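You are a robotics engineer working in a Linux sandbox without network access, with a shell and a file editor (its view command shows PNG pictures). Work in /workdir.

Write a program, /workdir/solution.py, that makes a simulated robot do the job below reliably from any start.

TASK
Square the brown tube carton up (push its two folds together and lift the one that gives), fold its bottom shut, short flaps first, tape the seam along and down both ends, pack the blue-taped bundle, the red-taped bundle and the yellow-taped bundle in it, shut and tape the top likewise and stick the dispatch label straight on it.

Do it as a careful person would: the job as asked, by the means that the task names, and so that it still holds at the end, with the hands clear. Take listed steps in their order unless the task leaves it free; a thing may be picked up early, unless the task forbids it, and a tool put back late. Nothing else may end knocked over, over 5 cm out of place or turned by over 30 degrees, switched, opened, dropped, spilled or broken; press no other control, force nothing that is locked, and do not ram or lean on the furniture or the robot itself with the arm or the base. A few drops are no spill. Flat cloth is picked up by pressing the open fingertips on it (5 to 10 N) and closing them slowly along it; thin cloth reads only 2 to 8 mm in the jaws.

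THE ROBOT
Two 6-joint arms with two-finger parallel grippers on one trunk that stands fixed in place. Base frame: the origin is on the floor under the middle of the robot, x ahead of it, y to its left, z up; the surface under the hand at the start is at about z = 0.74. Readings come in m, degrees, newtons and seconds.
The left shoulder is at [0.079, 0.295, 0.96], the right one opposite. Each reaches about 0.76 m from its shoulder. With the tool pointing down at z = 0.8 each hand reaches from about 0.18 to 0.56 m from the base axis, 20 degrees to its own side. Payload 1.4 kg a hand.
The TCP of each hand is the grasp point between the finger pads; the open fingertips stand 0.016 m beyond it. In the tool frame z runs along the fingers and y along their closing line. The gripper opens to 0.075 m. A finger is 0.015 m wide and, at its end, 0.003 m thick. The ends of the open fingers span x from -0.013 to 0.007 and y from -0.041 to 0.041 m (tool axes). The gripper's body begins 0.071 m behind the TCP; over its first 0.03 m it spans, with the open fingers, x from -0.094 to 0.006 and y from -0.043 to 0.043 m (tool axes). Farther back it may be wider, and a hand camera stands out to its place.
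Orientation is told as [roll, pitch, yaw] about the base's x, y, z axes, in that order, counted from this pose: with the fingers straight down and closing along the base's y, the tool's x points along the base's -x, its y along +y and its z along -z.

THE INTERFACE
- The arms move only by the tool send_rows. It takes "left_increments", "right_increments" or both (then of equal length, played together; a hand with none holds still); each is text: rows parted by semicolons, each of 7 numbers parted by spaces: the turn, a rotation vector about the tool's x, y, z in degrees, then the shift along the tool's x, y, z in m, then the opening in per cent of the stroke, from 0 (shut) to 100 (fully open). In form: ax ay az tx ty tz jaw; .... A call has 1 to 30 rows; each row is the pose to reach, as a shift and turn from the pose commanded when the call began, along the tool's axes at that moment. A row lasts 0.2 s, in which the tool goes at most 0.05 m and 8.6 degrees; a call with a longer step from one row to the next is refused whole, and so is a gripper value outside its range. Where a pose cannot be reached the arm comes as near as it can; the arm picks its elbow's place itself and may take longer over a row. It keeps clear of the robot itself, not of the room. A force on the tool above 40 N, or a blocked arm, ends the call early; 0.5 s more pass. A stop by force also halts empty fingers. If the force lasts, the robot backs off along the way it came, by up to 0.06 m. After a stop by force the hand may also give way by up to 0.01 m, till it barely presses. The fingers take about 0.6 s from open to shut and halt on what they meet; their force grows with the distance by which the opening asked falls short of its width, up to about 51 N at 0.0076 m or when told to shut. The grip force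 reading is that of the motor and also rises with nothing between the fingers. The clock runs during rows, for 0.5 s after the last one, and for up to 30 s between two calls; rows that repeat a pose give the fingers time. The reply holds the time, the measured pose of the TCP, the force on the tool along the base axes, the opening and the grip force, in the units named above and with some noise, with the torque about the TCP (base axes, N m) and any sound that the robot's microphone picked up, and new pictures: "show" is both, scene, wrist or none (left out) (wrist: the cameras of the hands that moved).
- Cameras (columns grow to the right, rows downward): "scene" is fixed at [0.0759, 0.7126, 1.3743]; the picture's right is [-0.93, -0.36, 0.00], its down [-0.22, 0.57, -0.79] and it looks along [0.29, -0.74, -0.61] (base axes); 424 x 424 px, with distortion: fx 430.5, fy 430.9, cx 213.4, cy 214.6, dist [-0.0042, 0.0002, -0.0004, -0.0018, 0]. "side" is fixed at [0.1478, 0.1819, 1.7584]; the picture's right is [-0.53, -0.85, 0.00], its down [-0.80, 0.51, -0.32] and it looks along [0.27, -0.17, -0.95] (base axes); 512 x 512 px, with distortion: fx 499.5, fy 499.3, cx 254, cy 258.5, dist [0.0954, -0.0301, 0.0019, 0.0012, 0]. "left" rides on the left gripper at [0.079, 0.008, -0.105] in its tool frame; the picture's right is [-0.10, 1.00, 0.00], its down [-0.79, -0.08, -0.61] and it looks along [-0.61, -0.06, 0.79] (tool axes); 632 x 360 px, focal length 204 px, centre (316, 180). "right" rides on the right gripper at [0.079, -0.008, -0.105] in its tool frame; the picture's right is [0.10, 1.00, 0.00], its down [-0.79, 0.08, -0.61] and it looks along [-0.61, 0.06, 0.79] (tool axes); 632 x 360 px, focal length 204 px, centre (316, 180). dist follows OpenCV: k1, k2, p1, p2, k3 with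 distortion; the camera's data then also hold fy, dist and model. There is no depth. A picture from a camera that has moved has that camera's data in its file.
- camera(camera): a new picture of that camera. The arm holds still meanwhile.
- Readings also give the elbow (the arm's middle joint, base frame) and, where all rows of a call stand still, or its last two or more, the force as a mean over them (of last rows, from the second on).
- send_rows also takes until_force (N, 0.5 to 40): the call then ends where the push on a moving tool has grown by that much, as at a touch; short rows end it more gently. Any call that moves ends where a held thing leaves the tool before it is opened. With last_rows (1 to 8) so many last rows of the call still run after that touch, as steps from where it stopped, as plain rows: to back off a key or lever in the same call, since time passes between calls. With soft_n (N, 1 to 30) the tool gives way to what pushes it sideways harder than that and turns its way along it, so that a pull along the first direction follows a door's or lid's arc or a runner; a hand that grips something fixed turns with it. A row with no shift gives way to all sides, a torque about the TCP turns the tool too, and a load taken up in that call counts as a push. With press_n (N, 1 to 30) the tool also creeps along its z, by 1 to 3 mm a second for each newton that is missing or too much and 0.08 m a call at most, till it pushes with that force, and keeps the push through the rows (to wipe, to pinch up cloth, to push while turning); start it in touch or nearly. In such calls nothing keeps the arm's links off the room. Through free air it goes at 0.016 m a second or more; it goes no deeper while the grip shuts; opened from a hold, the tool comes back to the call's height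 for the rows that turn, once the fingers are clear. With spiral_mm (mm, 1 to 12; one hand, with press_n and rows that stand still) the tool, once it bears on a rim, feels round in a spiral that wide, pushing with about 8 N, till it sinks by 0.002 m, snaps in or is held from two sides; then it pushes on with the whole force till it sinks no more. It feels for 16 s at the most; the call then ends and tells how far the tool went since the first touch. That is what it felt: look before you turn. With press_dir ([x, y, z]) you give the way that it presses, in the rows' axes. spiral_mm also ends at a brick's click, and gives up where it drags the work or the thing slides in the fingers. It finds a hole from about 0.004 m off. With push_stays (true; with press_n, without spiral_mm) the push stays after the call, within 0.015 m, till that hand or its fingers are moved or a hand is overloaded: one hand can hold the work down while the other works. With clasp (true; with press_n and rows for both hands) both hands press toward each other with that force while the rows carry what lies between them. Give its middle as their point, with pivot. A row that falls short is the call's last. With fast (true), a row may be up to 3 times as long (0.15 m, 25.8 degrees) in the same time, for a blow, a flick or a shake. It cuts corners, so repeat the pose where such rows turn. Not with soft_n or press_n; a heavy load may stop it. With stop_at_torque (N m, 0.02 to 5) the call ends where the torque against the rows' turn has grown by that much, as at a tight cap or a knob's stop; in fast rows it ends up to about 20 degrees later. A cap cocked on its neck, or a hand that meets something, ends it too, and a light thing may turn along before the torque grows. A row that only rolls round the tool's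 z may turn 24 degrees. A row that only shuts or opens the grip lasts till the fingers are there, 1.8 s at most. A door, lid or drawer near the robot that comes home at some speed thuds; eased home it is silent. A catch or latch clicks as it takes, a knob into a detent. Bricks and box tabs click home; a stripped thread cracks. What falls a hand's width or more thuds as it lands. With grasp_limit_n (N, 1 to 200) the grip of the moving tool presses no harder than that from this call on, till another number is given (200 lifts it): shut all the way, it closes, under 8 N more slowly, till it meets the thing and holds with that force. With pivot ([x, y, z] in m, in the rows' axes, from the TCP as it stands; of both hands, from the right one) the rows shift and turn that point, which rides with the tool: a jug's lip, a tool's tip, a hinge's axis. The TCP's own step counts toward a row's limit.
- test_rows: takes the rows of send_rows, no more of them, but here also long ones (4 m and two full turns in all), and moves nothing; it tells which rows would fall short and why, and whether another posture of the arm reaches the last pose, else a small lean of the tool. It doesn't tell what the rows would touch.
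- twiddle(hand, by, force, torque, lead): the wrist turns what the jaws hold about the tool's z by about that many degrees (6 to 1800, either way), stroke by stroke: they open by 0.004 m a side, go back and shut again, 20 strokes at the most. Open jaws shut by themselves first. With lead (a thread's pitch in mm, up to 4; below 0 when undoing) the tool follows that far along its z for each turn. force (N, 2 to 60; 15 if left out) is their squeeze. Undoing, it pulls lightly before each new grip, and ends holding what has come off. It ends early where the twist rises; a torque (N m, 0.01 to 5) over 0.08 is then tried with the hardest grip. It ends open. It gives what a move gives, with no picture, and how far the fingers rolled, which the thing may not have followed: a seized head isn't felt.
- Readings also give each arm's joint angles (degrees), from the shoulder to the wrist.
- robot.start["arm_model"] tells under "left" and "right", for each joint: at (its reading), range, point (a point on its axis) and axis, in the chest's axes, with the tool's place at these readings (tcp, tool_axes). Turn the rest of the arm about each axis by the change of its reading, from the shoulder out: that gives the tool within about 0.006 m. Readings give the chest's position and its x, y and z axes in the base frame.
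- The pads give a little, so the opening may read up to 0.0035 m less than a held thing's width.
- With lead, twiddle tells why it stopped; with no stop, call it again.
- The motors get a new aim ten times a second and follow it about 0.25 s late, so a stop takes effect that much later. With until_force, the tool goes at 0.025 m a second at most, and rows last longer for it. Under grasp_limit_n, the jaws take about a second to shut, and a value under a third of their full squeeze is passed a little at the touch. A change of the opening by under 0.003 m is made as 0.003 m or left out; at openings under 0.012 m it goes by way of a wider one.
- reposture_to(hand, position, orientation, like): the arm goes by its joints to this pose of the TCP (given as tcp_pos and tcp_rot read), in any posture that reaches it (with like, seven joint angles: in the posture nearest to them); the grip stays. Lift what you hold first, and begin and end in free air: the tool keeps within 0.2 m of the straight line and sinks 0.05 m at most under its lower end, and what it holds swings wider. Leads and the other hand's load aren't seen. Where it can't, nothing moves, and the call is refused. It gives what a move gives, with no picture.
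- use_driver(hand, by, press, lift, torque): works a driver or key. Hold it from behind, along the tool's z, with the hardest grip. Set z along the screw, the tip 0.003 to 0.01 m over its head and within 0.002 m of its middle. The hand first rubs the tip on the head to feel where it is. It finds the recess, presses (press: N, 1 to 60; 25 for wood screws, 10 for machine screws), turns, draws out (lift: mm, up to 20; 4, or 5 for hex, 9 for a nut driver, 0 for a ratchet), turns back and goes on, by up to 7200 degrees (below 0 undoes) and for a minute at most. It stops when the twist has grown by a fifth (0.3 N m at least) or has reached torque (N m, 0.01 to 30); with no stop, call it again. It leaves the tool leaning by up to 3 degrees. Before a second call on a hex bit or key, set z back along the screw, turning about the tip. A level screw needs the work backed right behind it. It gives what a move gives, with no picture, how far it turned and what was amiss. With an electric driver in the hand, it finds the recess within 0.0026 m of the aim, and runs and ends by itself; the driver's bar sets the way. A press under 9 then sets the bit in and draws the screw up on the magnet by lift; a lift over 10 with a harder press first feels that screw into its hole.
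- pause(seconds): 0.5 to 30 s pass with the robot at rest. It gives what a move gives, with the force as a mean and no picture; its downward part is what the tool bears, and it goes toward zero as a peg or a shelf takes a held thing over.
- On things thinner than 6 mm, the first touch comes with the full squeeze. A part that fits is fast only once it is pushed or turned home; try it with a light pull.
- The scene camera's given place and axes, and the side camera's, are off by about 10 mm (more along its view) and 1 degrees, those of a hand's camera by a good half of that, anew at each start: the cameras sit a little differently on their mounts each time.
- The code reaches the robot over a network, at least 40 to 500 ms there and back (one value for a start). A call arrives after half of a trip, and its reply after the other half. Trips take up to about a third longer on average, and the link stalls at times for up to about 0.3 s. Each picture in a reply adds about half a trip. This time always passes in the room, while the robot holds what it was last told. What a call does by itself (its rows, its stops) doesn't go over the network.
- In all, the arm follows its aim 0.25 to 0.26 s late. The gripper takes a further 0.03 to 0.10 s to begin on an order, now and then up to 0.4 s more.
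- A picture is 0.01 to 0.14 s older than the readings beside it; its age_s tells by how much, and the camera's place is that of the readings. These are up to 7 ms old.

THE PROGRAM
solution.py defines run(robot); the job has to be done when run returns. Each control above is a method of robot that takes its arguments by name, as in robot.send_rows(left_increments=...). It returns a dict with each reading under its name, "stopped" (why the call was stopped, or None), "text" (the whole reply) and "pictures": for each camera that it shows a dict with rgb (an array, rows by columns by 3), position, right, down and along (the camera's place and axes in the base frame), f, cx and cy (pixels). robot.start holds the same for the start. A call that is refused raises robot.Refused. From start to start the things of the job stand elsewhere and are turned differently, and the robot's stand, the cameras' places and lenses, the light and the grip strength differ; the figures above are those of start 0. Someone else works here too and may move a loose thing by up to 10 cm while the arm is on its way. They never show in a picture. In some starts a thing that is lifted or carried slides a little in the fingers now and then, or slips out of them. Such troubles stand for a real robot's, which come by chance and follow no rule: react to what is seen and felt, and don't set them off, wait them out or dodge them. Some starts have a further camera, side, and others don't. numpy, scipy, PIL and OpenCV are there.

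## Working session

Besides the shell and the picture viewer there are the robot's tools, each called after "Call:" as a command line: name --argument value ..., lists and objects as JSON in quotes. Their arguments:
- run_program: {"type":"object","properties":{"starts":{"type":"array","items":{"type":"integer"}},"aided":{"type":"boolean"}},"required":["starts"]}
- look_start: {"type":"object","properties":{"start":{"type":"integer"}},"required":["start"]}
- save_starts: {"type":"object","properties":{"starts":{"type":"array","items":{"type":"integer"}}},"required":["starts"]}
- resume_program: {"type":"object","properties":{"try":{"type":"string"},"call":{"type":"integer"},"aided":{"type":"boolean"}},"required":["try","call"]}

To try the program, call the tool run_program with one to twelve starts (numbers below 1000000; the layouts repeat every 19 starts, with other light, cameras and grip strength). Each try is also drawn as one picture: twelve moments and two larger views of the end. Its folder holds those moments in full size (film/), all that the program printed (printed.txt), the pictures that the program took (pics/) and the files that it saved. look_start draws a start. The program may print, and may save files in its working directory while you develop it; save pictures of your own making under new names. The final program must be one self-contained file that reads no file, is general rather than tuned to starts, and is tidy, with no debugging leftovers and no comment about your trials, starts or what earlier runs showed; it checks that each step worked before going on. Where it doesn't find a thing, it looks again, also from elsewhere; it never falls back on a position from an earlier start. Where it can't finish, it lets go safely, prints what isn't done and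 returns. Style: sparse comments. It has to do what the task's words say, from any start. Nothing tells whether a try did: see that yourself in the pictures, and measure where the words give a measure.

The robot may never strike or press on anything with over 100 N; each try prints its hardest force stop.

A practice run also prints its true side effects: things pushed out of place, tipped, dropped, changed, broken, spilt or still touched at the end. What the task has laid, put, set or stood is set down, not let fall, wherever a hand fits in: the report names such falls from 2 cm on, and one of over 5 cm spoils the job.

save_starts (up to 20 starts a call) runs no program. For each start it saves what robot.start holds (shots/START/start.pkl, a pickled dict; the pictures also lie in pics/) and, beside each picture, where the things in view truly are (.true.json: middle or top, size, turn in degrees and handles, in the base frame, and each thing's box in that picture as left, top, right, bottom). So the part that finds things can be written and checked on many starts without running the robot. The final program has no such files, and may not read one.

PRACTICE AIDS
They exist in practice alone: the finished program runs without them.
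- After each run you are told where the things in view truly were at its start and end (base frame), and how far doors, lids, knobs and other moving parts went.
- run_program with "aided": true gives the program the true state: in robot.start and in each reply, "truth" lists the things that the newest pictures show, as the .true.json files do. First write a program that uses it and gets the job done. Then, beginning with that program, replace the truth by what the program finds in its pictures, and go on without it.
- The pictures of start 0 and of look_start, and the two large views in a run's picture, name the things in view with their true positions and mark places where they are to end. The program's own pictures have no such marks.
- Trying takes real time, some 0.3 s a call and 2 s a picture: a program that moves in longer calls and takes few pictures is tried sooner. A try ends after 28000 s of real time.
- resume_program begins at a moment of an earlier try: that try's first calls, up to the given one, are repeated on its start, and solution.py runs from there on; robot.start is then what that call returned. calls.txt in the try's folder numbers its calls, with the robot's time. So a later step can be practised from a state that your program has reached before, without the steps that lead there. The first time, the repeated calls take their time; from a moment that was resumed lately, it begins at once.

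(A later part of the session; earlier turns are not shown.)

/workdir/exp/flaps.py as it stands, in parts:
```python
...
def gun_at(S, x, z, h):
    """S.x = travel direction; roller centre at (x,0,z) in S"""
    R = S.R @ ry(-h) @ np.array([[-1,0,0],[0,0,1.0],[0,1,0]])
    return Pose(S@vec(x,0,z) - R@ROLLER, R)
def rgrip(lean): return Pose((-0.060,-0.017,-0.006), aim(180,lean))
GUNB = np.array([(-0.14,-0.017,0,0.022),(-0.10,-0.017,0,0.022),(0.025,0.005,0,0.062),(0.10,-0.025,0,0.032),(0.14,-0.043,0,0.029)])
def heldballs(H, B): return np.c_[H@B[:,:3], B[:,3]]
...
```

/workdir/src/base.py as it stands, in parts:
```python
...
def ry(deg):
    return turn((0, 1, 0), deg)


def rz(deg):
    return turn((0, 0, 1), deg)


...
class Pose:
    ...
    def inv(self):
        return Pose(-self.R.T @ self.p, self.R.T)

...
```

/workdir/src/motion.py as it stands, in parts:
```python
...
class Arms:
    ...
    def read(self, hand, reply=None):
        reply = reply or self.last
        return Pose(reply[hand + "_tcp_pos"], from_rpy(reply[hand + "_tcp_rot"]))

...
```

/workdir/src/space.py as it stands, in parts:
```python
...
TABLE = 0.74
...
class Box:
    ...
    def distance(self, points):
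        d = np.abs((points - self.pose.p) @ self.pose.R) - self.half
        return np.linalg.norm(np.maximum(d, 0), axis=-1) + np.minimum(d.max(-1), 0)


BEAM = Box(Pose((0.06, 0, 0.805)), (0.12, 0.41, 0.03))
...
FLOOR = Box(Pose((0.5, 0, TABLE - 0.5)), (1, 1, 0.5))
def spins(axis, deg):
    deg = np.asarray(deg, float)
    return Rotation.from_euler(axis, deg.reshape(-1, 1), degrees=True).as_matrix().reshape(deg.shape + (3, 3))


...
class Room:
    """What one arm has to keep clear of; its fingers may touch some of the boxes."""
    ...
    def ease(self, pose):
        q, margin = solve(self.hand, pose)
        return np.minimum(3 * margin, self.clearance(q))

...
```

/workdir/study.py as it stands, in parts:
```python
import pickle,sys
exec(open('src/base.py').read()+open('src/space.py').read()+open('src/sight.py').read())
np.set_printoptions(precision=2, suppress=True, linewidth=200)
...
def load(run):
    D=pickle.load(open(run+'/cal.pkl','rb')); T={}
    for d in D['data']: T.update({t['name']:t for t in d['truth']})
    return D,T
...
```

View /workdir/v/m.png

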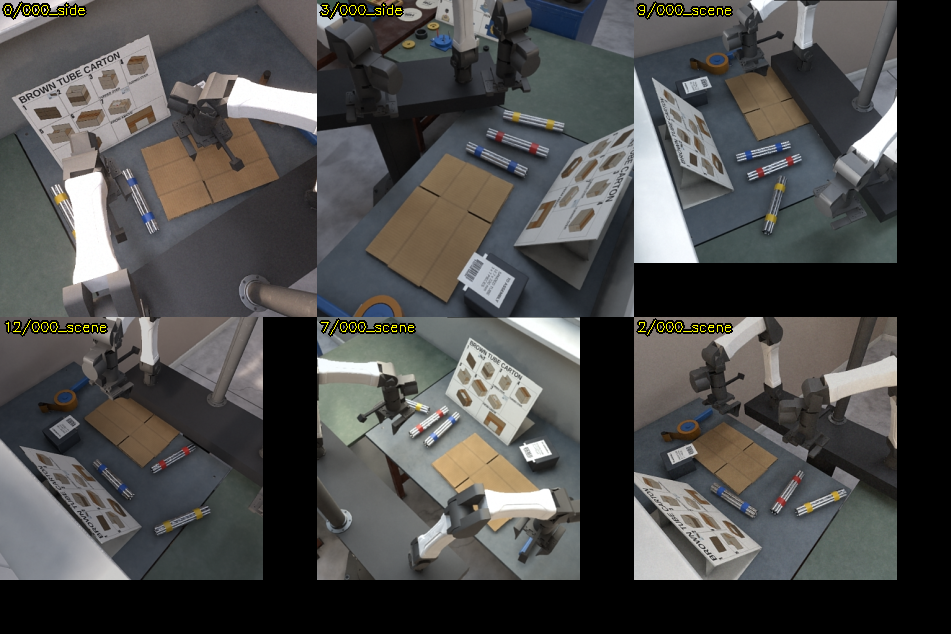

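```bash
cd /workdir; python3 - <<'E'
import pickle,json,numpy as np
for i in list(range(19))+list(range(119,138)):
    s=pickle.load(open(f'shots/{i}/start.pkl','rb'))
    p=s['pictures']
    print(i, list(p), np.round(p['scene']['position'],2), np.round(p['side']['position'],2) if 'side' in p else None, np.round(s['chest position'],3), end=' | ' if i%2==0 else '\n')
print()
T=json.load(open('shots/0/pics/000_side.true.json'))
for t in (T if isinstance(T,list) else T['things']): print({k:v for k,v in t.items() if k!='box'})
E
```

```text
0 ['scene', 'right', 'left', 'side'] [0.08 0.71 1.37] [0.15 0.18 1.76] [-0.    0.    0.96] | 1 ['scene', 'right', 'left', 'side'] [0.81 0.25 1.62] [-0.05  0.59  1.91] [ 0.   -0.    0.96]
2 ['scene', 'right', 'left', 'side'] [0.79 0.26 1.52] [-0.42  0.68  2.05] [-0.    0.    0.96] | 3 ['scene', 'right', 'left', 'side'] [ 0.52 -0.3   1.58] [0.96 0.14 1.58] [-0.    0.    0.96]
4 ['scene', 'right', 'left', 'side'] [0.78 0.77 1.47] [0.13 0.3  1.79] [-0.   -0.    0.96] | 5 ['scene', 'right', 'left', 'side'] [0.14 0.54 1.6 ] [0.86 0.62 1.48] [ 0.   -0.    0.96]
6 ['scene', 'right', 'left', 'side'] [0.51 0.61 1.35] [-0.61  1.29  2.11] [-0.    0.    0.96] | 7 ['scene', 'right', 'left', 'side'] [-0.07 -0.57  1.96] [0.16 0.92 1.7 ] [-0.   -0.    0.96]
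8 ['scene', 'right', 'left', 'side'] [0.32 0.95 1.7 ] [0.01 0.79 1.18] [0.   0.   0.96] | 9 ['scene', 'right', 'left', 'side'] [0.71 0.71 1.86] [-0.11  0.46  1.61] [ 0.   -0.    0.96]
10 ['scene', 'right', 'left', 'side'] [0.38 0.64 1.53] [-0.05  0.26  2.08] [-0.    0.    0.96] | 11 ['scene', 'right', 'left', 'side'] [ 0.55 -0.34  1.56] [0.42 0.71 1.59] [ 0.   -0.    0.96]
12 ['scene', 'right', 'left', 'side'] [0.75 0.26 1.65] [-0.14  0.63  1.92] [-0.   -0.    0.96] | 13 ['scene', 'right', 'left', 'side'] [0.73 0.26 1.58] [-0.46  0.67  2.13] [0.   0.   0.96]
14 ['scene', 'right', 'left', 'side'] [ 0.74 -0.36  1.63] [-0.2   0.73  2.23] [0.   0.   0.96] | 15 ['scene', 'right', 'left', 'side'] [0.12 0.55 1.65] [-0.13  0.94  2.24] [-0.    0.    0.96]
16 ['scene', 'right', 'left', 'side'] [0.05 0.54 1.61] [-0.25  0.95  2.16] [0.   0.   0.96] | 17 ['scene', 'right', 'left', 'side'] [ 0.12 -0.61  1.49] [0.81 0.51 1.5 ] [ 0.   -0.    0.96]
18 ['scene', 'right', 'left', 'side'] [0.71 0.5  1.44] [-0.66  1.27  2.19] [-0.    0.    0.96] | 119 ['scene', 'right', 'left', 'side'] [0.27 0.63 1.66] [ 0.15 -0.53  1.66] [-0.   -0.    0.96]
120 ['scene', 'right', 'left', 'side'] [0.64 0.33 1.6 ] [0.01 0.1  2.02] [-0.   -0.    0.96] | 121 ['scene', 'right', 'left', 'side'] [0.29 0.57 1.66] [ 0.21 -0.61  1.66] [-0.    0.    0.96]
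122 ['scene', 'right', 'left', 'side'] [0.16 0.76 1.34] [ 0.75 -0.21  1.59] [ 0.   -0.    0.96] | 123 ['scene', 'right', 'left', 'side'] [ 0.22 -0.63  1.67] [-0.35  0.65  2.29] [-0.   -0.    0.96]
124 ['scene', 'right', 'left', 'side'] [0.75 0.44 1.55] [-0.69  1.74  1.66] [-0.    0.    0.96] | 125 ['scene', 'right', 'left', 'side'] [ 0.53 -0.32  1.58] [0.89 0.34 1.58] [0.   0.   0.96]
126 ['scene', 'right', 'left', 'side'] [0.16 0.65 1.46] [ 0.12 -0.69  1.61] [-0.    0.    0.96] | 127 ['scene', 'right', 'left', 'side'] [0.69 0.44 1.58] [-0.02  0.52  1.58] [ 0.   -0.    0.96]
128 ['scene', 'right', 'left', 'side'] [ 0.55 -0.67  1.51] [-0.13  1.13  1.91] [-0.   -0.    0.96] | 129 ['scene', 'right', 'left', 'side'] [ 0.18 -0.61  1.52] [0.93 0.37 1.47] [0.   0.   0.96]
130 ['scene', 'right', 'left', 'side'] [-0.01  0.44  1.6 ] [-0.37  0.79  2.15] [-0.    0.    0.96] | 131 ['scene', 'right', 'left', 'side'] [0.59 0.72 1.54] [ 0.12 -0.57  1.54] [ 0.   -0.    0.96]
132 ['scene', 'right', 'left', 'side'] [0.73 0.59 1.48] [-0.16  1.55  1.17] [0.   0.   0.96] | 133 ['scene', 'right', 'left', 'side'] [0.17 0.7  1.43] [0.05 1.31 1.85] [-0.   -0.    0.96]
134 ['scene', 'right', 'left', 'side'] [0.3  0.73 1.36] [ 0.61 -0.59  1.57] [ 0.   -0.    0.96] | 135 ['scene', 'right', 'left', 'side'] [0.67 0.59 1.49] [-0.79  1.21  2.25] [ 0.   -0.    0.96]
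136 ['scene', 'right', 'left', 'side'] [ 0.55 -0.27  1.6 ] [0.95 0.17 1.6 ] [0.   0.   0.96] | 137 ['scene', 'right', 'left', 'side'] [0.53 0.71 1.56] [-0.25  1.05  2.09] [-0.   -0.    0.96]

{'name': 'brown tube carton', 'centre': [0.345, -0.054, 0.742], 'size': [0.24, 0.101, 0.004], 'yaw': -101.0, 'tilt': 0, 'foot_top_z': [0.74, 0.743]}
{'name': 'blue-taped bundle', 'centre': [0.341, 0.131, 0.758], 'size': [0.038, 0.22, 0.035], 'yaw': -95.0, 'tilt': 0, 'foot_top_z': [0.74, 0.775]}
{'name': 'brown tube carton inside', 'top': [0.301, -0.046, 0.823], 'size': [0.228, 0.148], 'yaw': -101.0}
{'name': 'red-taped bundle', 'centre': [0.407, 0.256, 0.758], 'size': [0.038, 0.22, 0.035], 'yaw': -101.0, 'tilt': 0, 'foot_top_z': [0.74, 0.775]}
{'name': 'yellow-taped bundle', 'centre': [0.415, 0.342, 0.758], 'size': [0.038, 0.22, 0.035], 'yaw': 91.0, 'tilt': 0, 'foot_top_z': [0.74, 0.775]}
{'name': 'dispatch label', 'centre': [0.518, -0.234, 0.815], 'size': [0.076, 0.114, 0.0], 'yaw': -88.0, 'tilt': 0, 'foot_top_z': [0.814, 0.816]}
{'name': 'brown tube carton left wall', 'centre': [0.352, -0.015, 0.748], 'moves': 'turns', 'axis': [-0.98, 0.19, 0.0], 'pivot': [0.337, -0.093, 0.749], 'now': 2.0, 'shut_open': [90.0, 0.0]}
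{'name': 'brown tube carton front bottom flap', 'centre': [0.255, -0.037, 0.742], 'handles': [[0.231, 0.007, 0.742]], 'moves': 'turns', 'axis': [0.19, 0.98, 0.0], 'pivot': [0.295, -0.045, 0.742], 'now': 0.0, 'shut_open': [90.0, 0.0]}
{'name': 'brown tube carton left bottom flap', 'centre': [0.267, 0.002, 0.748], 'handles': [[0.23, -0.017, 0.749]], 'moves': 'turns', 'axis': [-0.19, -0.98, 0.03], 'pivot': [0.306, -0.006, 0.748], 'now': 0.0, 'shut_open': [90.0, 0.0]}
{'name': 'brown tube carton back wall', 'centre': [0.315, -0.211, 0.751], 'moves': 'turns', 'axis': [-0.98, 0.19, 0.0], 'pivot': [0.292, -0.329, 0.749], 'now': 178.0, 'shut_open': [90.0, 0.0]}
{'name': 'brown tube carton front top flap', 'centre': [0.434, -0.071, 0.742], 'handles': [[0.466, -0.078, 0.742]], 'moves': 'turns', 'axis': [-0.19, -0.98, 0.0], 'pivot': [0.395, -0.064, 0.742], 'now': 0.0, 'shut_open': [90.0, 0.0]}
{'name': 'brown tube carton left top flap', 'centre': [0.438, -0.031, 0.748], 'handles': [[0.47, -0.037, 0.748]], 'moves': 'turns', 'axis': [0.19, 0.98, -0.03], 'pivot': [0.398, -0.024, 0.748], 'now': 0.0, 'shut_open': [90.0, 0.0]}
{'name': 'brown tube carton back bottom flap', 'centre': [0.225, -0.194, 0.751], 'handles': [[0.186, -0.226, 0.751]], 'moves': 'turns', 'axis': [-0.19, -0.98, 0.0], 'pivot': [0.265, -0.202, 0.751], 'now': 0.0, 'shut_open': [90.0, 0.0]}
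{'name': 'brown tube carton back top flap', 'centre': [0.404, -0.228, 0.751], 'handles': [[0.436, -0.235, 0.751]], 'moves': 'turns', 'axis': [0.19, 0.98, 0.0], 'pivot': [0.364, -0.221, 0.751], 'now': 0.0, 'shut_open': [90.0, 0.0]}
{'name': 'label feeder', 'centre': [0.543, -0.233, 0.777], 'size': [0.12, 0.118, 0.075], 'yaw': -88.0, 'tilt': 0, 'foot_top_z': [0.74, 0.815]}
{'name': 'leaflet', 'centre': [0.652, 0.084, 0.873], 'size': [0.42, 0.193, 0.265], 'yaw': -92.0, 'tilt': 0, 'foot_top_z': [0.74, 1.005]}
```

```bash
cd /workdir; cat > lay.py <<'E'
import json,glob,pickle,numpy as np
def layout(k):
    T={}
    for i in list(range(19))+list(range(119,138)):
        if i%19!=k: continue
        for f in glob.glob(f'shots/{i}/pics/*.true.json'):
            J=json.load(open(f))
            for t in (J if isinstance(J,list) else J['things']):
                if 'now' in t or 'inside' in t['name']: continue
                T.setdefault(t['name'],{})[i]=t
    return T
if __name__=='__main__':
    for k in range(19):
        T=layout(k); print(k, end=' ')
        for n in sorted(T):
            ts=list(T[n].values()); d=max(np.abs(np.array(t['centre'])-ts[0]['centre']).max() for t in ts)
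            print('%s(%.3f,%.3f,%d)%s'%(n.replace('-taped bundle','').replace('brown tube ','').replace('dispatch ','').replace('label feeder','fd').replace('blue tape ',''),*ts[0]['centre'][:2],ts[0]['yaw'],'*' if d>0.002 else ''), end=' ')
        print()
E
python3 lay.py; cat plan.py | head -40
```

```text
0 blue(0.341,0.131,-95) carton(0.345,-0.054,-101) label(0.518,-0.234,-88) fd(0.543,-0.233,-88) leaflet(0.652,0.084,-92) red(0.407,0.256,-101) yellow(0.415,0.342,91) 
1 gun(0.393,-0.548,5) blue(0.366,0.041,-94) carton(0.331,-0.141,-77) label(0.587,-0.348,-93) fd(0.613,-0.349,-93) red(0.408,0.126,-92) yellow(0.420,0.266,133) 
2 ball bearing(0.045,0.450,-180) gun(0.393,-0.598,5) blue(0.552,-0.115,7) carton(0.389,-0.238,-90) label(0.560,-0.427,-106) fd(0.585,-0.434,-106) red(0.377,0.029,-84) yellow(0.332,0.158,-116) 
3 blue(0.378,0.347,-43) carton(0.482,0.205,-42) label(0.759,0.217,-45) leaflet(0.601,0.538,-47) red(0.323,0.437,-38) yellow(0.235,0.526,-31) 
4 gun(0.443,-0.398,5) blue(0.445,0.186,-94) carton(0.343,-0.011,-71) label(0.705,-0.185,-101) red(0.477,0.265,-89) yellow(0.498,0.382,109) 
5 gun(0.493,-0.498,5) blue(0.435,0.068,86) carton(0.460,-0.090,-90) label(0.685,-0.300,-90) leaflet(0.000,0.799,0) red(0.426,0.141,-94) yellow(0.574,0.281,-51) 
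6 gun(0.393,-0.548,5) blue(0.542,-0.088,177) carton(0.383,-0.091,-94) label(0.641,-0.356,-113) fd(0.665,-0.366,-113) red(0.422,0.100,-81) yellow(0.454,0.200,86) 
7 gun(0.493,-0.498,5) blue(0.547,0.083,-86) carton(0.505,-0.138,-95) label(0.714,-0.306,-117) nylon parts holder(0.072,0.542,180) red(0.535,0.157,-92) slotted rotor(0.072,0.614,0) yellow(0.539,0.310,20) 
8 gun(0.343,-0.398,5) blue(0.514,0.013,179) carton(0.302,0.017,-69) label(0.572,-0.189,-111) leaflet(0.674,0.110,-90) red(0.318,0.242,-58) yellow(0.358,0.366,-95) 
9 gun(0.343,-0.598,5) blue(0.388,-0.020,-97) carton(0.253,-0.202,-90) label(0.524,-0.435,-92) fd(0.550,-0.436,-92) leaflet(0.648,-0.123,-91) red(0.380,0.065,-90) yellow(0.444,0.207,140) 
10 blue(0.360,0.103,-88) carton(0.321,-0.119,-99) label(0.517,-0.321,-99) fd(0.542,-0.325,-99) leaflet(0.610,-0.017,-92) red(0.380,0.165,-90) yellow(0.323,0.317,-22) 
11 blue(0.343,0.336,-46) carton(0.424,0.156,-45) label(0.732,0.166,-45) leaflet(0.611,0.483,-45) red(0.293,0.385,-45) yellow(0.220,0.469,139) 
12 blue(0.517,-0.104,-2) carton(0.259,-0.168,-91) label(0.500,-0.422,-91) fd(0.526,-0.422,-91) leaflet(0.664,-0.102,-92) red(0.270,0.018,76) yellow(0.457,0.207,-115) 
13 gun(0.343,-0.598,5) blue(0.354,0.005,-93) carton(0.278,-0.198,-98) label(0.520,-0.439,-74) fd(0.545,-0.432,-74) leaflet(0.650,-0.122,-94) red(0.380,0.065,-90) yellow(0.433,0.158,-77) 
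14 blue(0.398,0.022,-91) carton(0.292,-0.147,-76) label(0.584,-0.354,-87) fd(0.610,-0.352,-87) leaflet(0.651,0.032,-90) red(0.347,0.113,-91) yellow(0.364,0.231,-56) 
15 ball bearing(0.145,0.550,180) blue(0.570,0.088,103) carton(0.432,-0.115,-73) label(0.679,-0.331,-97) red(0.530,0.165,-90) yellow(0.440,0.263,-94) 
16 ball bearing(0.145,0.430,180)* blue(0.507,0.038,95) carton(0.417,-0.134,-90) label(0.654,-0.363,-109) red(0.532,0.106,-89) yellow(0.550,0.195,77) 
17 blue(0.376,0.097,-97) carton(0.360,-0.090,-90) label(0.585,-0.300,-90) red(0.348,0.184,96) yellow(0.426,0.324,135) 
18 gun(0.343,-0.548,5) blue(0.498,0.016,1) carton(0.362,-0.190,-74) label(0.605,-0.357,-72) fd(0.630,-0.349,-72) red(0.367,0.262,-99) yellow(0.265,0.121,-70) 
from tl import *
def things(s):
    T={}
    for f in glob.glob('shots/%d/pics/*.true.json'%s):
        for t in json.load(open(f))['things']: T[t['name']]=t
    return T
if __name__=='__main__':
    ims=[]
    for s in range(19):
        T=things(s); im=np.full((270,380,3),255,np.uint8)
        px=lambda p:(int(190-p[1]*280),int(255-p[0]*280))
        def rect(c,sz,yaw,col):
            R=rz(yaw)[:2,:2]; cv2.polylines(im,[np.array([px(np.array(c[:2])+R@vec(a*sz[0]/2,b*sz[1]/2)) for a,b in((1,1),(1,-1),(-1,-1),(-1,1))])],True,col,1,cv2.LINE_AA)
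        rect((0.06,0),(0.24,0.82),0,(128,128,128))
        for n,t in T.items():
            if 'size' not in t or 'inside' in n: continue
            if n=='brown tube carton':
                rect(vec(*t['centre'])+rz(t['yaw'])@vec(0.08,0,0),(0.4,0.26),t['yaw'],(30,90,150))
            else: rect(t['centre'],t['size'],t['yaw'],{'b':(255,0,0),'r':(0,0,255),'y':(0,190,190)}.get(n[0],(0,0,0)))
        cv2.putText(im,str(s),(5,20),0,0.7,(0,0,0),2); ims.append(im)
    ims.append(ims[0]*0+255)
    cv2.imwrite('v/layouts.png',np.vstack([np.hstack(ims[i*4:i*4+4]) for i in range(5)]))
```

```bash
cd /workdir; grep -l "truly" -r runs/086_start0 2>/dev/null | head; ls runs/086_start0; python3 plan.py; python3 - <<'E'
import json,glob
for f in sorted(glob.glob('/workdir/shots/[0-9]/pics/*.true.json'))[:40]:
    for t in json.load(open(f))['things']:
        if 'gun' in t['name'] or 'leaflet' in t['name']: print(f[15:30],{k:v for k,v in t.items() if k!='box'})
E
```

```text
cal.pkl
calls.txt
film
film.png
log.pkl
pics
poses.pkl
poses2.pkl
printed.txt
solution.py
0/pics/000_left {'name': 'leaflet', 'centre': [0.652, 0.084, 0.873], 'size': [0.42, 0.193, 0.265], 'yaw': -92.0, 'tilt': 0, 'foot_top_z': [0.74, 1.005]}
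0/pics/000_righ {'name': 'leaflet', 'centre': [0.652, 0.084, 0.873], 'size': [0.42, 0.193, 0.265], 'yaw': -92.0, 'tilt': 0, 'foot_top_z': [0.74, 1.005]}
0/pics/000_scen {'name': 'leaflet', 'centre': [0.652, 0.084, 0.873], 'size': [0.42, 0.193, 0.265], 'yaw': -92.0, 'tilt': 0, 'foot_top_z': [0.74, 1.005]}
0/pics/000_side {'name': 'leaflet', 'centre': [0.652, 0.084, 0.873], 'size': [0.42, 0.193, 0.265], 'yaw': -92.0, 'tilt': 0, 'foot_top_z': [0.74, 1.005]}
1/pics/000_left {'name': 'blue tape gun', 'centre': [0.393, -0.548, 0.769], 'size': [0.307, 0.125, 0.058], 'yaw': 5.0, 'tilt': 0, 'foot_top_z': [0.74, 0.798], 'handles': [[0.302, -0.573, 0.769]]}
1/pics/000_righ {'name': 'blue tape gun', 'centre': [0.393, -0.548, 0.769], 'size': [0.307, 0.125, 0.058], 'yaw': 5.0, 'tilt': 0, 'foot_top_z': [0.74, 0.798], 'handles': [[0.302, -0.573, 0.769]]}
1/pics/000_scen {'name': 'blue tape gun', 'centre': [0.393, -0.548, 0.769], 'size': [0.307, 0.125, 0.058], 'yaw': 5.0, 'tilt': 0, 'foot_top_z': [0.74, 0.798], 'handles': [[0.302, -0.573, 0.769]]}
1/pics/000_side {'name': 'blue tape gun', 'centre': [0.393, -0.548, 0.769], 'size': [0.307, 0.125, 0.058], 'yaw': 5.0, 'tilt': 0, 'foot_top_z': [0.74, 0.798], 'handles': [[0.302, -0.573, 0.769]]}
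2/pics/000_left {'name': 'blue tape gun', 'centre': [0.393, -0.598, 0.769], 'size': [0.307, 0.125, 0.058], 'yaw': 5.0, 'tilt': 0, 'foot_top_z': [0.74, 0.798], 'handles': [[0.302, -0.623, 0.769]]}
2/pics/000_righ {'name': 'blue tape gun', 'centre': [0.393, -0.598, 0.769], 'size': [0.307, 0.125, 0.058], 'yaw': 5.0, 'tilt': 0, 'foot_top_z': [0.74, 0.798], 'handles': [[0.302, -0.623, 0.769]]}
2/pics/000_scen {'name': 'blue tape gun', 'centre': [0.393, -0.598, 0.769], 'size': [0.307, 0.125, 0.058], 'yaw': 5.0, 'tilt': 0, 'foot_top_z': [0.74, 0.798], 'handles': [[0.302, -0.623, 0.769]]}
2/pics/000_side {'name': 'blue tape gun', 'centre': [0.393, -0.598, 0.769], 'size': [0.307, 0.125, 0.058], 'yaw': 5.0, 'tilt': 0, 'foot_top_z': [0.74, 0.798], 'handles': [[0.302, -0.623, 0.769]]}
3/pics/000_left {'name': 'leaflet', 'centre': [0.601, 0.538, 0.873], 'size': [0.42, 0.193, 0.265], 'yaw': -47.0, 'tilt': 0, 'foot_top_z': [0.74, 1.005]}
3/pics/000_righ {'name': 'leaflet', 'centre': [0.601, 0.538, 0.873], 'size': [0.42, 0.193, 0.265], 'yaw': -47.0, 'tilt': 0, 'foot_top_z': [0.74, 1.005]}
3/pics/000_scen {'name': 'leaflet', 'centre': [0.601, 0.538, 0.873], 'size': [0.42, 0.193, 0.265], 'yaw': -47.0, 'tilt': 0, 'foot_top_z': [0.74, 1.005]}
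3/pics/000_side {'name': 'leaflet', 'centre': [0.601, 0.538, 0.873], 'size': [0.42, 0.193, 0.265], 'yaw': -47.0, 'tilt': 0, 'foot_top_z': [0.74, 1.005]}
4/pics/000_left {'name': 'blue tape gun', 'centre': [0.443, -0.398, 0.769], 'size': [0.307, 0.125, 0.058], 'yaw': 5.0, 'tilt': 0, 'foot_top_z': [0.74, 0.798], 'handles': [[0.352, -0.423, 0.769]]}
4/pics/000_righ {'name': 'blue tape gun', 'centre': [0.443, -0.398, 0.769], 'size': [0.307, 0.125, 0.058], 'yaw': 5.0, 'tilt': 0, 'foot_top_z': [0.74, 0.798], 'handles': [[0.352, -0.423, 0.769]]}
4/pics/000_scen {'name': 'blue tape gun', 'centre': [0.443, -0.398, 0.769], 'size': [0.307, 0.125, 0.058], 'yaw': 5.0, 'tilt': 0, 'foot_top_z': [0.74, 0.798], 'handles': [[0.352, -0.423, 0.769]]}
4/pics/000_side {'name': 'blue tape gun', 'centre': [0.443, -0.398, 0.769], 'size': [0.307, 0.125, 0.058], 'yaw': 5.0, 'tilt': 0, 'foot_top_z': [0.74, 0.798], 'handles': [[0.352, -0.423, 0.769]]}
5/pics/000_left {'name': 'leaflet', 'centre': [0.0, 0.799, 0.873], 'size': [0.42, 0.193, 0.265], 'yaw': 0.0, 'tilt': 0, 'foot_top_z': [0.74, 1.005]}
5/pics/000_righ {'name': 'leaflet', 'centre': [0.0, 0.799, 0.873], 'size': [0.42, 0.193, 0.265], 'yaw': 0.0, 'tilt': 0, 'foot_top_z': [0.74, 1.005]}
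5/pics/000_scen {'name': 'leaflet', 'centre': [0.0, 0.799, 0.873], 'size': [0.42, 0.193, 0.265], 'yaw': 0.0, 'tilt': 0, 'foot_top_z': [0.74, 1.005]}
5/pics/000_side {'name': 'leaflet', 'centre': [0.0, 0.799, 0.873], 'size': [0.42, 0.193, 0.265], 'yaw': 0.0, 'tilt': 0, 'foot_top_z': [0.74, 1.005]}
6/pics/000_left {'name': 'blue tape gun', 'centre': [0.393, -0.548, 0.769], 'size': [0.307, 0.125, 0.058], 'yaw': 5.0, 'tilt': 0, 'foot_top_z': [0.74, 0.798], 'handles': [[0.302, -0.573, 0.769]]}
6/pics/000_righ {'name': 'blue tape gun', 'centre': [0.393, -0.548, 0.769], 'size': [0.307, 0.125, 0.058], 'yaw': 5.0, 'tilt': 0, 'foot_top_z': [0.74, 0.798], 'handles': [[0.302, -0.573, 0.769]]}
6/pics/000_scen {'name': 'blue tape gun', 'centre': [0.393, -0.548, 0.769], 'size': [0.307, 0.125, 0.058], 'yaw': 5.0, 'tilt': 0, 'foot_top_z': [0.74, 0.798], 'handles': [[0.302, -0.573, 0.769]]}
6/pics/000_side {'name': 'blue tape gun', 'centre': [0.393, -0.548, 0.769], 'size': [0.307, 0.125, 0.058], 'yaw': 5.0, 'tilt': 0, 'foot_top_z': [0.74, 0.798], 'handles': [[0.302, -0.573, 0.769]]}
7/pics/000_left {'name': 'blue tape gun', 'centre': [0.493, -0.498, 0.769], 'size': [0.307, 0.125, 0.058], 'yaw': 5.0, 'tilt': 0, 'foot_top_z': [0.74, 0.798], 'handles': [[0.402, -0.523, 0.769]]}
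7/pics/000_righ {'name': 'blue tape gun', 'centre': [0.493, -0.498, 0.769], 'size': [0.307, 0.125, 0.058], 'yaw': 5.0, 'tilt': 0, 'foot_top_z': [0.74, 0.798], 'handles': [[0.402, -0.523, 0.769]]}
7/pics/000_scen {'name': 'blue tape gun', 'centre': [0.493, -0.498, 0.769], 'size': [0.307, 0.125, 0.058], 'yaw': 5.0, 'tilt': 0, 'foot_top_z': [0.74, 0.798], 'handles': [[0.402, -0.523, 0.769]]}
7/pics/000_side {'name': 'blue tape gun', 'centre': [0.493, -0.498, 0.769], 'size': [0.307, 0.125, 0.058], 'yaw': 5.0, 'tilt': 0, 'foot_top_z': [0.74, 0.798], 'handles': [[0.402, -0.523, 0.769]]}
8/pics/000_left {'name': 'leaflet', 'centre': [0.674, 0.11, 0.873], 'size': [0.42, 0.193, 0.265], 'yaw': -90.0, 'tilt': 0, 'foot_top_z': [0.74, 1.005]}
8/pics/000_left {'name': 'blue tape gun', 'centre': [0.343, -0.398, 0.769], 'size': [0.307, 0.125, 0.058], 'yaw': 5.0, 'tilt': 0, 'foot_top_z': [0.74, 0.798], 'handles': [[0.252, -0.423, 0.769]]}
8/pics/000_righ {'name': 'leaflet', 'centre': [0.674, 0.11, 0.873], 'size': [0.42, 0.193, 0.265], 'yaw': -90.0, 'tilt': 0, 'foot_top_z': [0.74, 1.005]}
8/pics/000_righ {'name': 'blue tape gun', 'centre': [0.343, -0.398, 0.769], 'size': [0.307, 0.125, 0.058], 'yaw': 5.0, 'tilt': 0, 'foot_top_z': [0.74, 0.798], 'handles': [[0.252, -0.423, 0.769]]}
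8/pics/000_scen {'name': 'leaflet', 'centre': [0.674, 0.11, 0.873], 'size': [0.42, 0.193, 0.265], 'yaw': -90.0, 'tilt': 0, 'foot_top_z': [0.74, 1.005]}
8/pics/000_scen {'name': 'blue tape gun', 'centre': [0.343, -0.398, 0.769], 'size': [0.307, 0.125, 0.058], 'yaw': 5.0, 'tilt': 0, 'foot_top_z': [0.74, 0.798], 'handles': [[0.252, -0.423, 0.769]]}
8/pics/000_side {'name': 'leaflet', 'centre': [0.674, 0.11, 0.873], 'size': [0.42, 0.193, 0.265], 'yaw': -90.0, 'tilt': 0, 'foot_top_z': [0.74, 1.005]}
8/pics/000_side {'name': 'blue tape gun', 'centre': [0.343, -0.398, 0.769], 'size': [0.307, 0.125, 0.058], 'yaw': 5.0, 'tilt': 0, 'foot_top_z': [0.74, 0.798], 'handles': [[0.252, -0.423, 0.769]]}
9/pics/000_left {'name': 'blue tape gun', 'centre': [0.343, -0.598, 0.769], 'size': [0.307, 0.125, 0.058], 'yaw': 5.0, 'tilt': 0, 'foot_top_z': [0.74, 0.798], 'handles': [[0.252, -0.623, 0.769]]}
9/pics/000_righ {'name': 'blue tape gun', 'centre': [0.343, -0.598, 0.769], 'size': [0.307, 0.125, 0.058], 'yaw': 5.0, 'tilt': 0, 'foot_top_z': [0.74, 0.798], 'handles': [[0.252, -0.623, 0.769]]}
9/pics/000_scen {'name': 'blue tape gun', 'centre': [0.343, -0.598, 0.769], 'size': [0.307, 0.125, 0.058], 'yaw': 5.0, 'tilt': 0, 'foot_top_z': [0.74, 0.798], 'handles': [[0.252, -0.623, 0.769]]}
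9/pics/000_side {'name': 'blue tape gun', 'centre': [0.343, -0.598, 0.769], 'size': [0.307, 0.125, 0.058], 'yaw': 5.0, 'tilt': 0, 'foot_top_z': [0.74, 0.798], 'handles': [[0.252, -0.623, 0.769]]}
```

View /workdir/v/layouts.png

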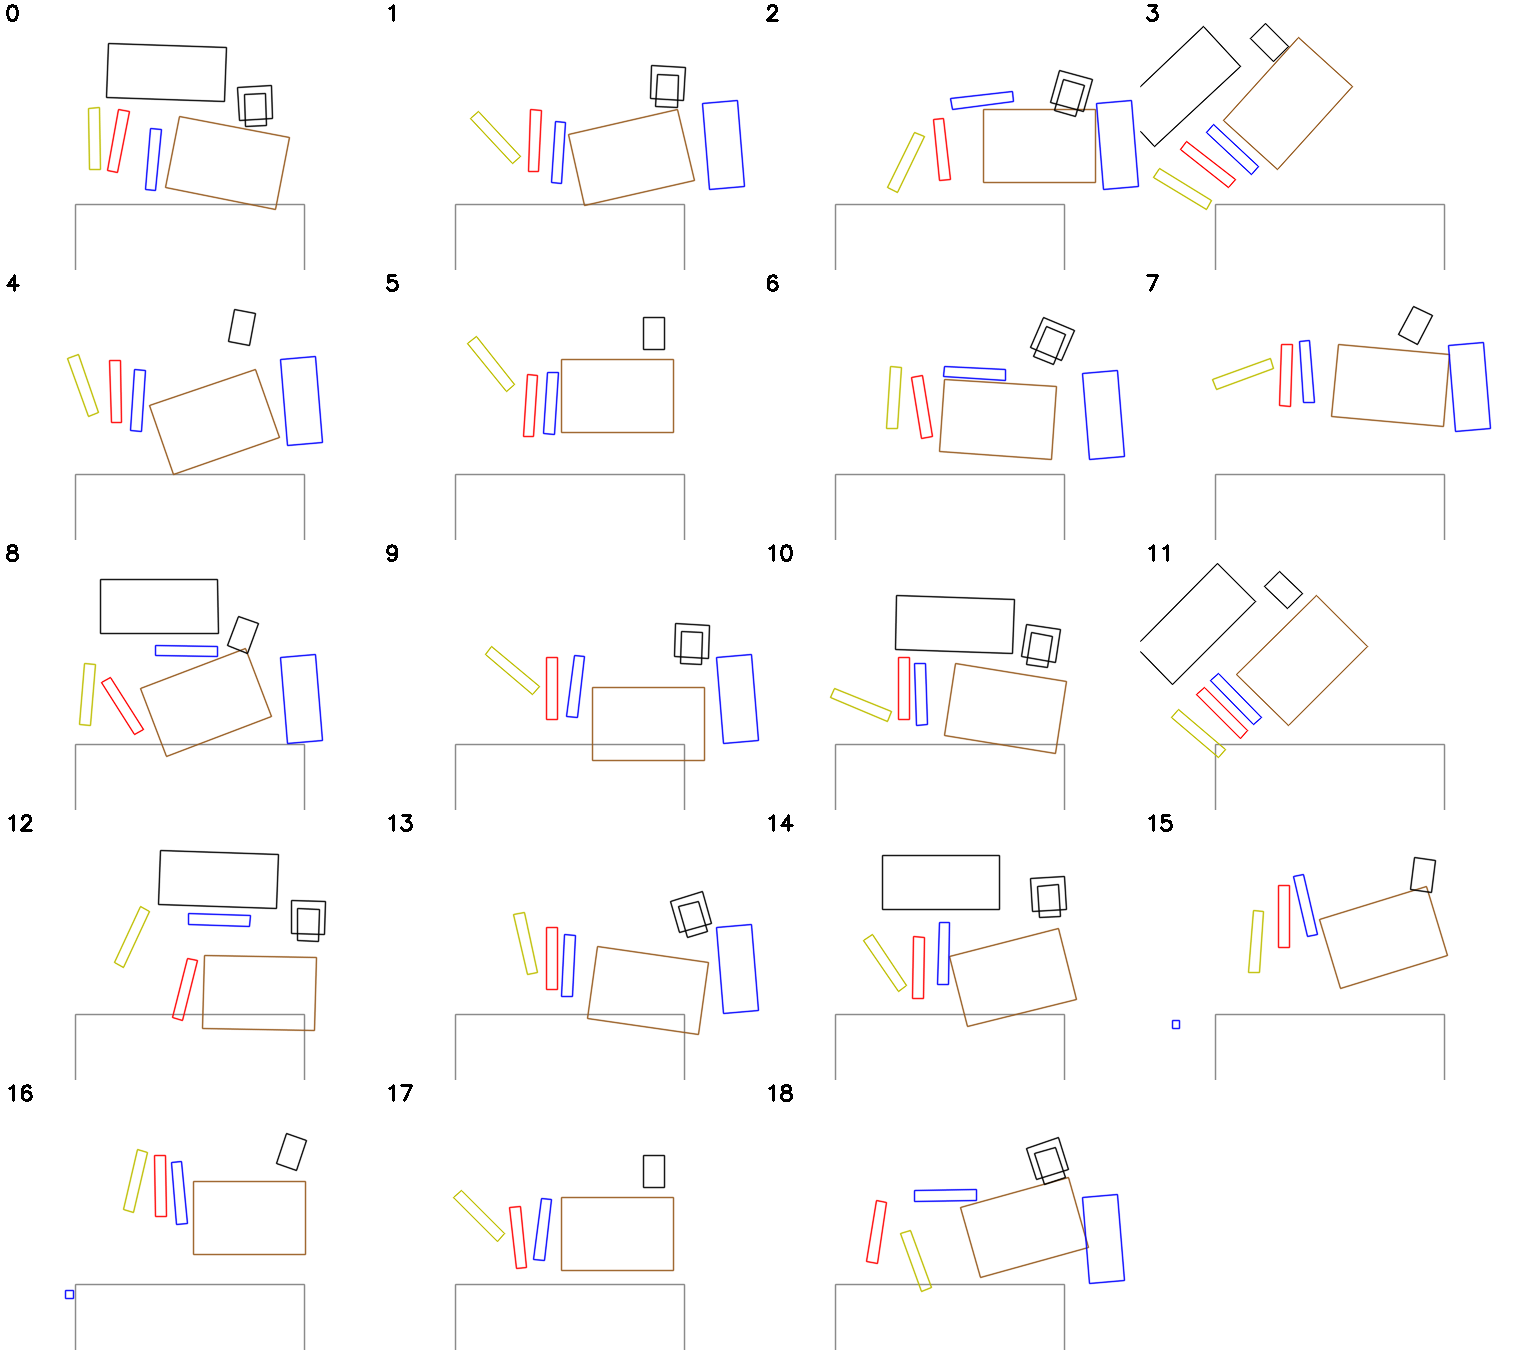

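```bash
cd /workdir
cat > feas.py <<'E'
exec(open('src/base.py').read()+open('src/space.py').read()); exec(open('exp/flaps.py').read())
np.set_printoptions(precision=2,suppress=True,linewidth=200)
def leaflet(x,y,yaw):
    F=Pose((x,y,TABLE),rz(yaw+90))@Pose((-0.096,0,0),ry(27))
    return Box(F@Pose((0.05,0,0.1485)),(0.05,0.21,0.1485))
def feeder(x,y,yaw): return Box(Pose((x,y,0.777),rz(yaw+90))@Pose((-0.011,0,0)),(0.071,0.06,0.04))
BASES=[Box(Pose((0.06,s*0.3,0.92)),(0.055,0.055,0.09)) for s in (1,-1)]
SITES={0:[leaflet(.652,.084,-92),feeder(.543,-.233,-88)],10:[leaflet(.61,-.017,-92),feeder(.542,-.325,-99)],9:[leaflet(.648,-.123,-91),feeder(.55,-.436,-92)],8:[leaflet(.674,.11,-90),feeder(.596,-.198,-111)],
 11:[leaflet(.611,.483,-45),feeder(.75,.184,-45)],3:[leaflet(.601,.538,-47),feeder(.777,.235,-45)],5:[feeder(.711,-.3,-90)]}
W=[(-0.165,0,75),(-0.155,-0.05,75),(-0.134,-0.05,75),(-0.134,-0.005,75),(-0.122,0.013,72),(-0.03,0.013,62),(0.04,0.013,50),(0.11,0.013,35),(0.128,0,32),(0.134,-0.05,32),(0.134,-0.05,54),(0.16,-0.05,54)]
if __name__=='__main__':
  xs,ys,hs=np.arange(0.28,0.60,0.01),np.arange(-0.25,0.36,0.02),np.arange(80,206,5)
  g=np.array(np.meshgrid(xs,ys,hs,indexing='ij')).reshape(3,-1).T
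  corners=np.array([(a*0.1236,b*0.0836,0.005) for a in (-1,-.5,0,.5,1) for b in (-1,0,1)])
  for k,obs in SITES.items():
    for z in (0.922,0.8455):
      res=[]
      for lean in (-20,-10,0,10,20,30):
        S=Pose(np.c_[g[:,:2],np.full(len(g),z)],spins('z',g[:,2])); N=rgrip(lean); H=N.inv()
        pts=S.p[:,None]*[1,1,0]+[0,0,TABLE]+corners@np.swapaxes(S.R,-1,-2)
        sc=np.min([1000*np.minimum(b.distance(pts),b.distance(pts+[0,0,.06])).min(-1) for b in obs+[BEAM]],0)
        if k in(3,11): sc=np.minimum(sc,1000*((pts[...,0]+pts[...,1]).min(-1)-0.38)/1.41)
        R=Room('right',[FLOOR,*obs,BASES[0]],held=heldballs(H,GUNB))
        for x,zz,h in W:
            ok=np.flatnonzero(sc>-15)
            if not len(ok): break
            sc[ok]=np.minimum(sc[ok],R.ease(S[ok]@(gun_at(Pose(),x,zz,h)@N)))
        i=sc.argmax(); res.append('%d:%.0f (%.2f %.2f %d) n%d'%(lean,sc[i],*g[i],(sc>8).sum()))
      print(k,z,' | '.join(res),flush=True)
E
time python3 feas.py
```

```text
0 0.922 -20:29 (0.33 -0.25 110) n186 | -10:33 (0.33 -0.25 105) n369 | 0:45 (0.33 -0.25 95) n590 | 10:36 (0.39 0.15 175) n838 | 20:27 (0.37 -0.05 105) n310 | 30:-5 (0.42 0.15 155) n0
0 0.8455 -20:29 (0.33 -0.25 110) n161 | -10:32 (0.33 -0.23 105) n306 | 0:21 (0.34 -0.25 105) n142 | 10:16 (0.39 -0.01 130) n13 | 20:-10 (0.42 0.09 140) n0 | 30:-15 (0.45 0.33 195) n0
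10 0.922 -20:27 (0.35 -0.15 115) n227 | -10:31 (0.34 -0.13 105) n414 | 0:41 (0.32 -0.23 95) n575 | 10:44 (0.38 -0.07 90) n712 | 20:27 (0.37 -0.05 105) n215 | 30:-7 (0.41 0.17 165) n0
10 0.8455 -20:26 (0.32 -0.21 105) n174 | -10:30 (0.34 -0.13 105) n385 | 0:32 (0.39 -0.07 90) n256 | 10:12 (0.37 -0.09 105) n37 | 20:-15 (0.38 0.19 180) n0 | 30:-15 (0.38 0.19 180) n0
9 0.922 -20:42 (0.38 -0.15 115) n793 | -10:52 (0.37 -0.19 110) n1160 | 0:67 (0.37 -0.17 105) n1404 | 10:55 (0.40 -0.07 95) n1725 | 20:29 (0.42 -0.13 90) n699 | 30:20 (0.49 0.25 145) n23
9 0.8455 -20:32 (0.36 -0.15 110) n550 | -10:32 (0.38 -0.15 95) n893 | 0:32 (0.41 -0.09 100) n809 | 10:17 (0.39 -0.01 130) n249 | 20:9 (0.50 0.25 150) n1 | 30:5 (0.47 0.25 145) n0
8 0.922 -20:43 (0.38 -0.25 115) n555 | -10:50 (0.37 -0.25 115) n923 | 0:61 (0.35 -0.25 100) n1241 | 10:44 (0.37 -0.05 90) n1556 | 20:28 (0.37 -0.05 105) n557 | 30:3 (0.43 0.15 155) n0
8 0.8455 -20:32 (0.35 -0.25 110) n453 | -10:32 (0.35 -0.25 115) n739 | 0:32 (0.39 -0.07 90) n577 | 10:18 (0.44 0.05 110) n102 | 20:-2 (0.43 0.11 145) n0 | 30:-10 (0.44 0.21 135) n0
11 0.922 -20:40 (0.54 0.03 130) n114 | -10:60 (0.57 0.03 130) n292 | 0:71 (0.55 0.05 135) n463 | 10:71 (0.59 0.01 135) n618 | 20:64 (0.56 0.05 130) n738 | 30:35 (0.58 0.07 135) n416
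11 0.8455 -20:32 (0.54 0.03 130) n235 | -10:32 (0.55 0.01 140) n393 | 0:32 (0.51 0.09 155) n525 | 10:32 (0.53 0.09 145) n553 | 20:32 (0.55 0.11 130) n407 | 30:15 (0.58 0.09 135) n16
3 0.922 -20:40 (0.54 0.03 130) n114 | -10:60 (0.57 0.03 130) n293 | 0:80 (0.58 0.05 130) n501 | 10:93 (0.56 0.07 135) n720 | 20:82 (0.57 0.09 135) n858 | 30:52 (0.57 0.13 135) n526
3 0.8455 -20:32 (0.54 0.03 130) n235 | -10:32 (0.55 0.01 140) n432 | 0:32 (0.51 0.09 155) n629 | 10:32 (0.53 0.09 145) n706 | 20:32 (0.55 0.11 130) n562 | 30:32 (0.58 0.15 135) n93
5 0.922 -20:73 (0.46 -0.11 120) n2831 | -10:89 (0.56 -0.01 125) n3927 | 0:106 (0.57 0.01 130) n4650 | 10:108 (0.57 0.03 125) n5316 | 20:85 (0.56 0.11 135) n3323 | 30:54 (0.56 0.15 135) n530
5 0.8455 -20:32 (0.49 -0.19 95) n2670 | -10:32 (0.44 -0.21 125) n3602 | 0:32 (0.50 -0.05 120) n3184 | 10:32 (0.53 0.09 145) n2144 | 20:32 (0.55 0.11 130) n597 | 30:32 (0.57 0.15 140) n96
real	1m44.674s
user	1m41.845s
sys	0m2.891s
```

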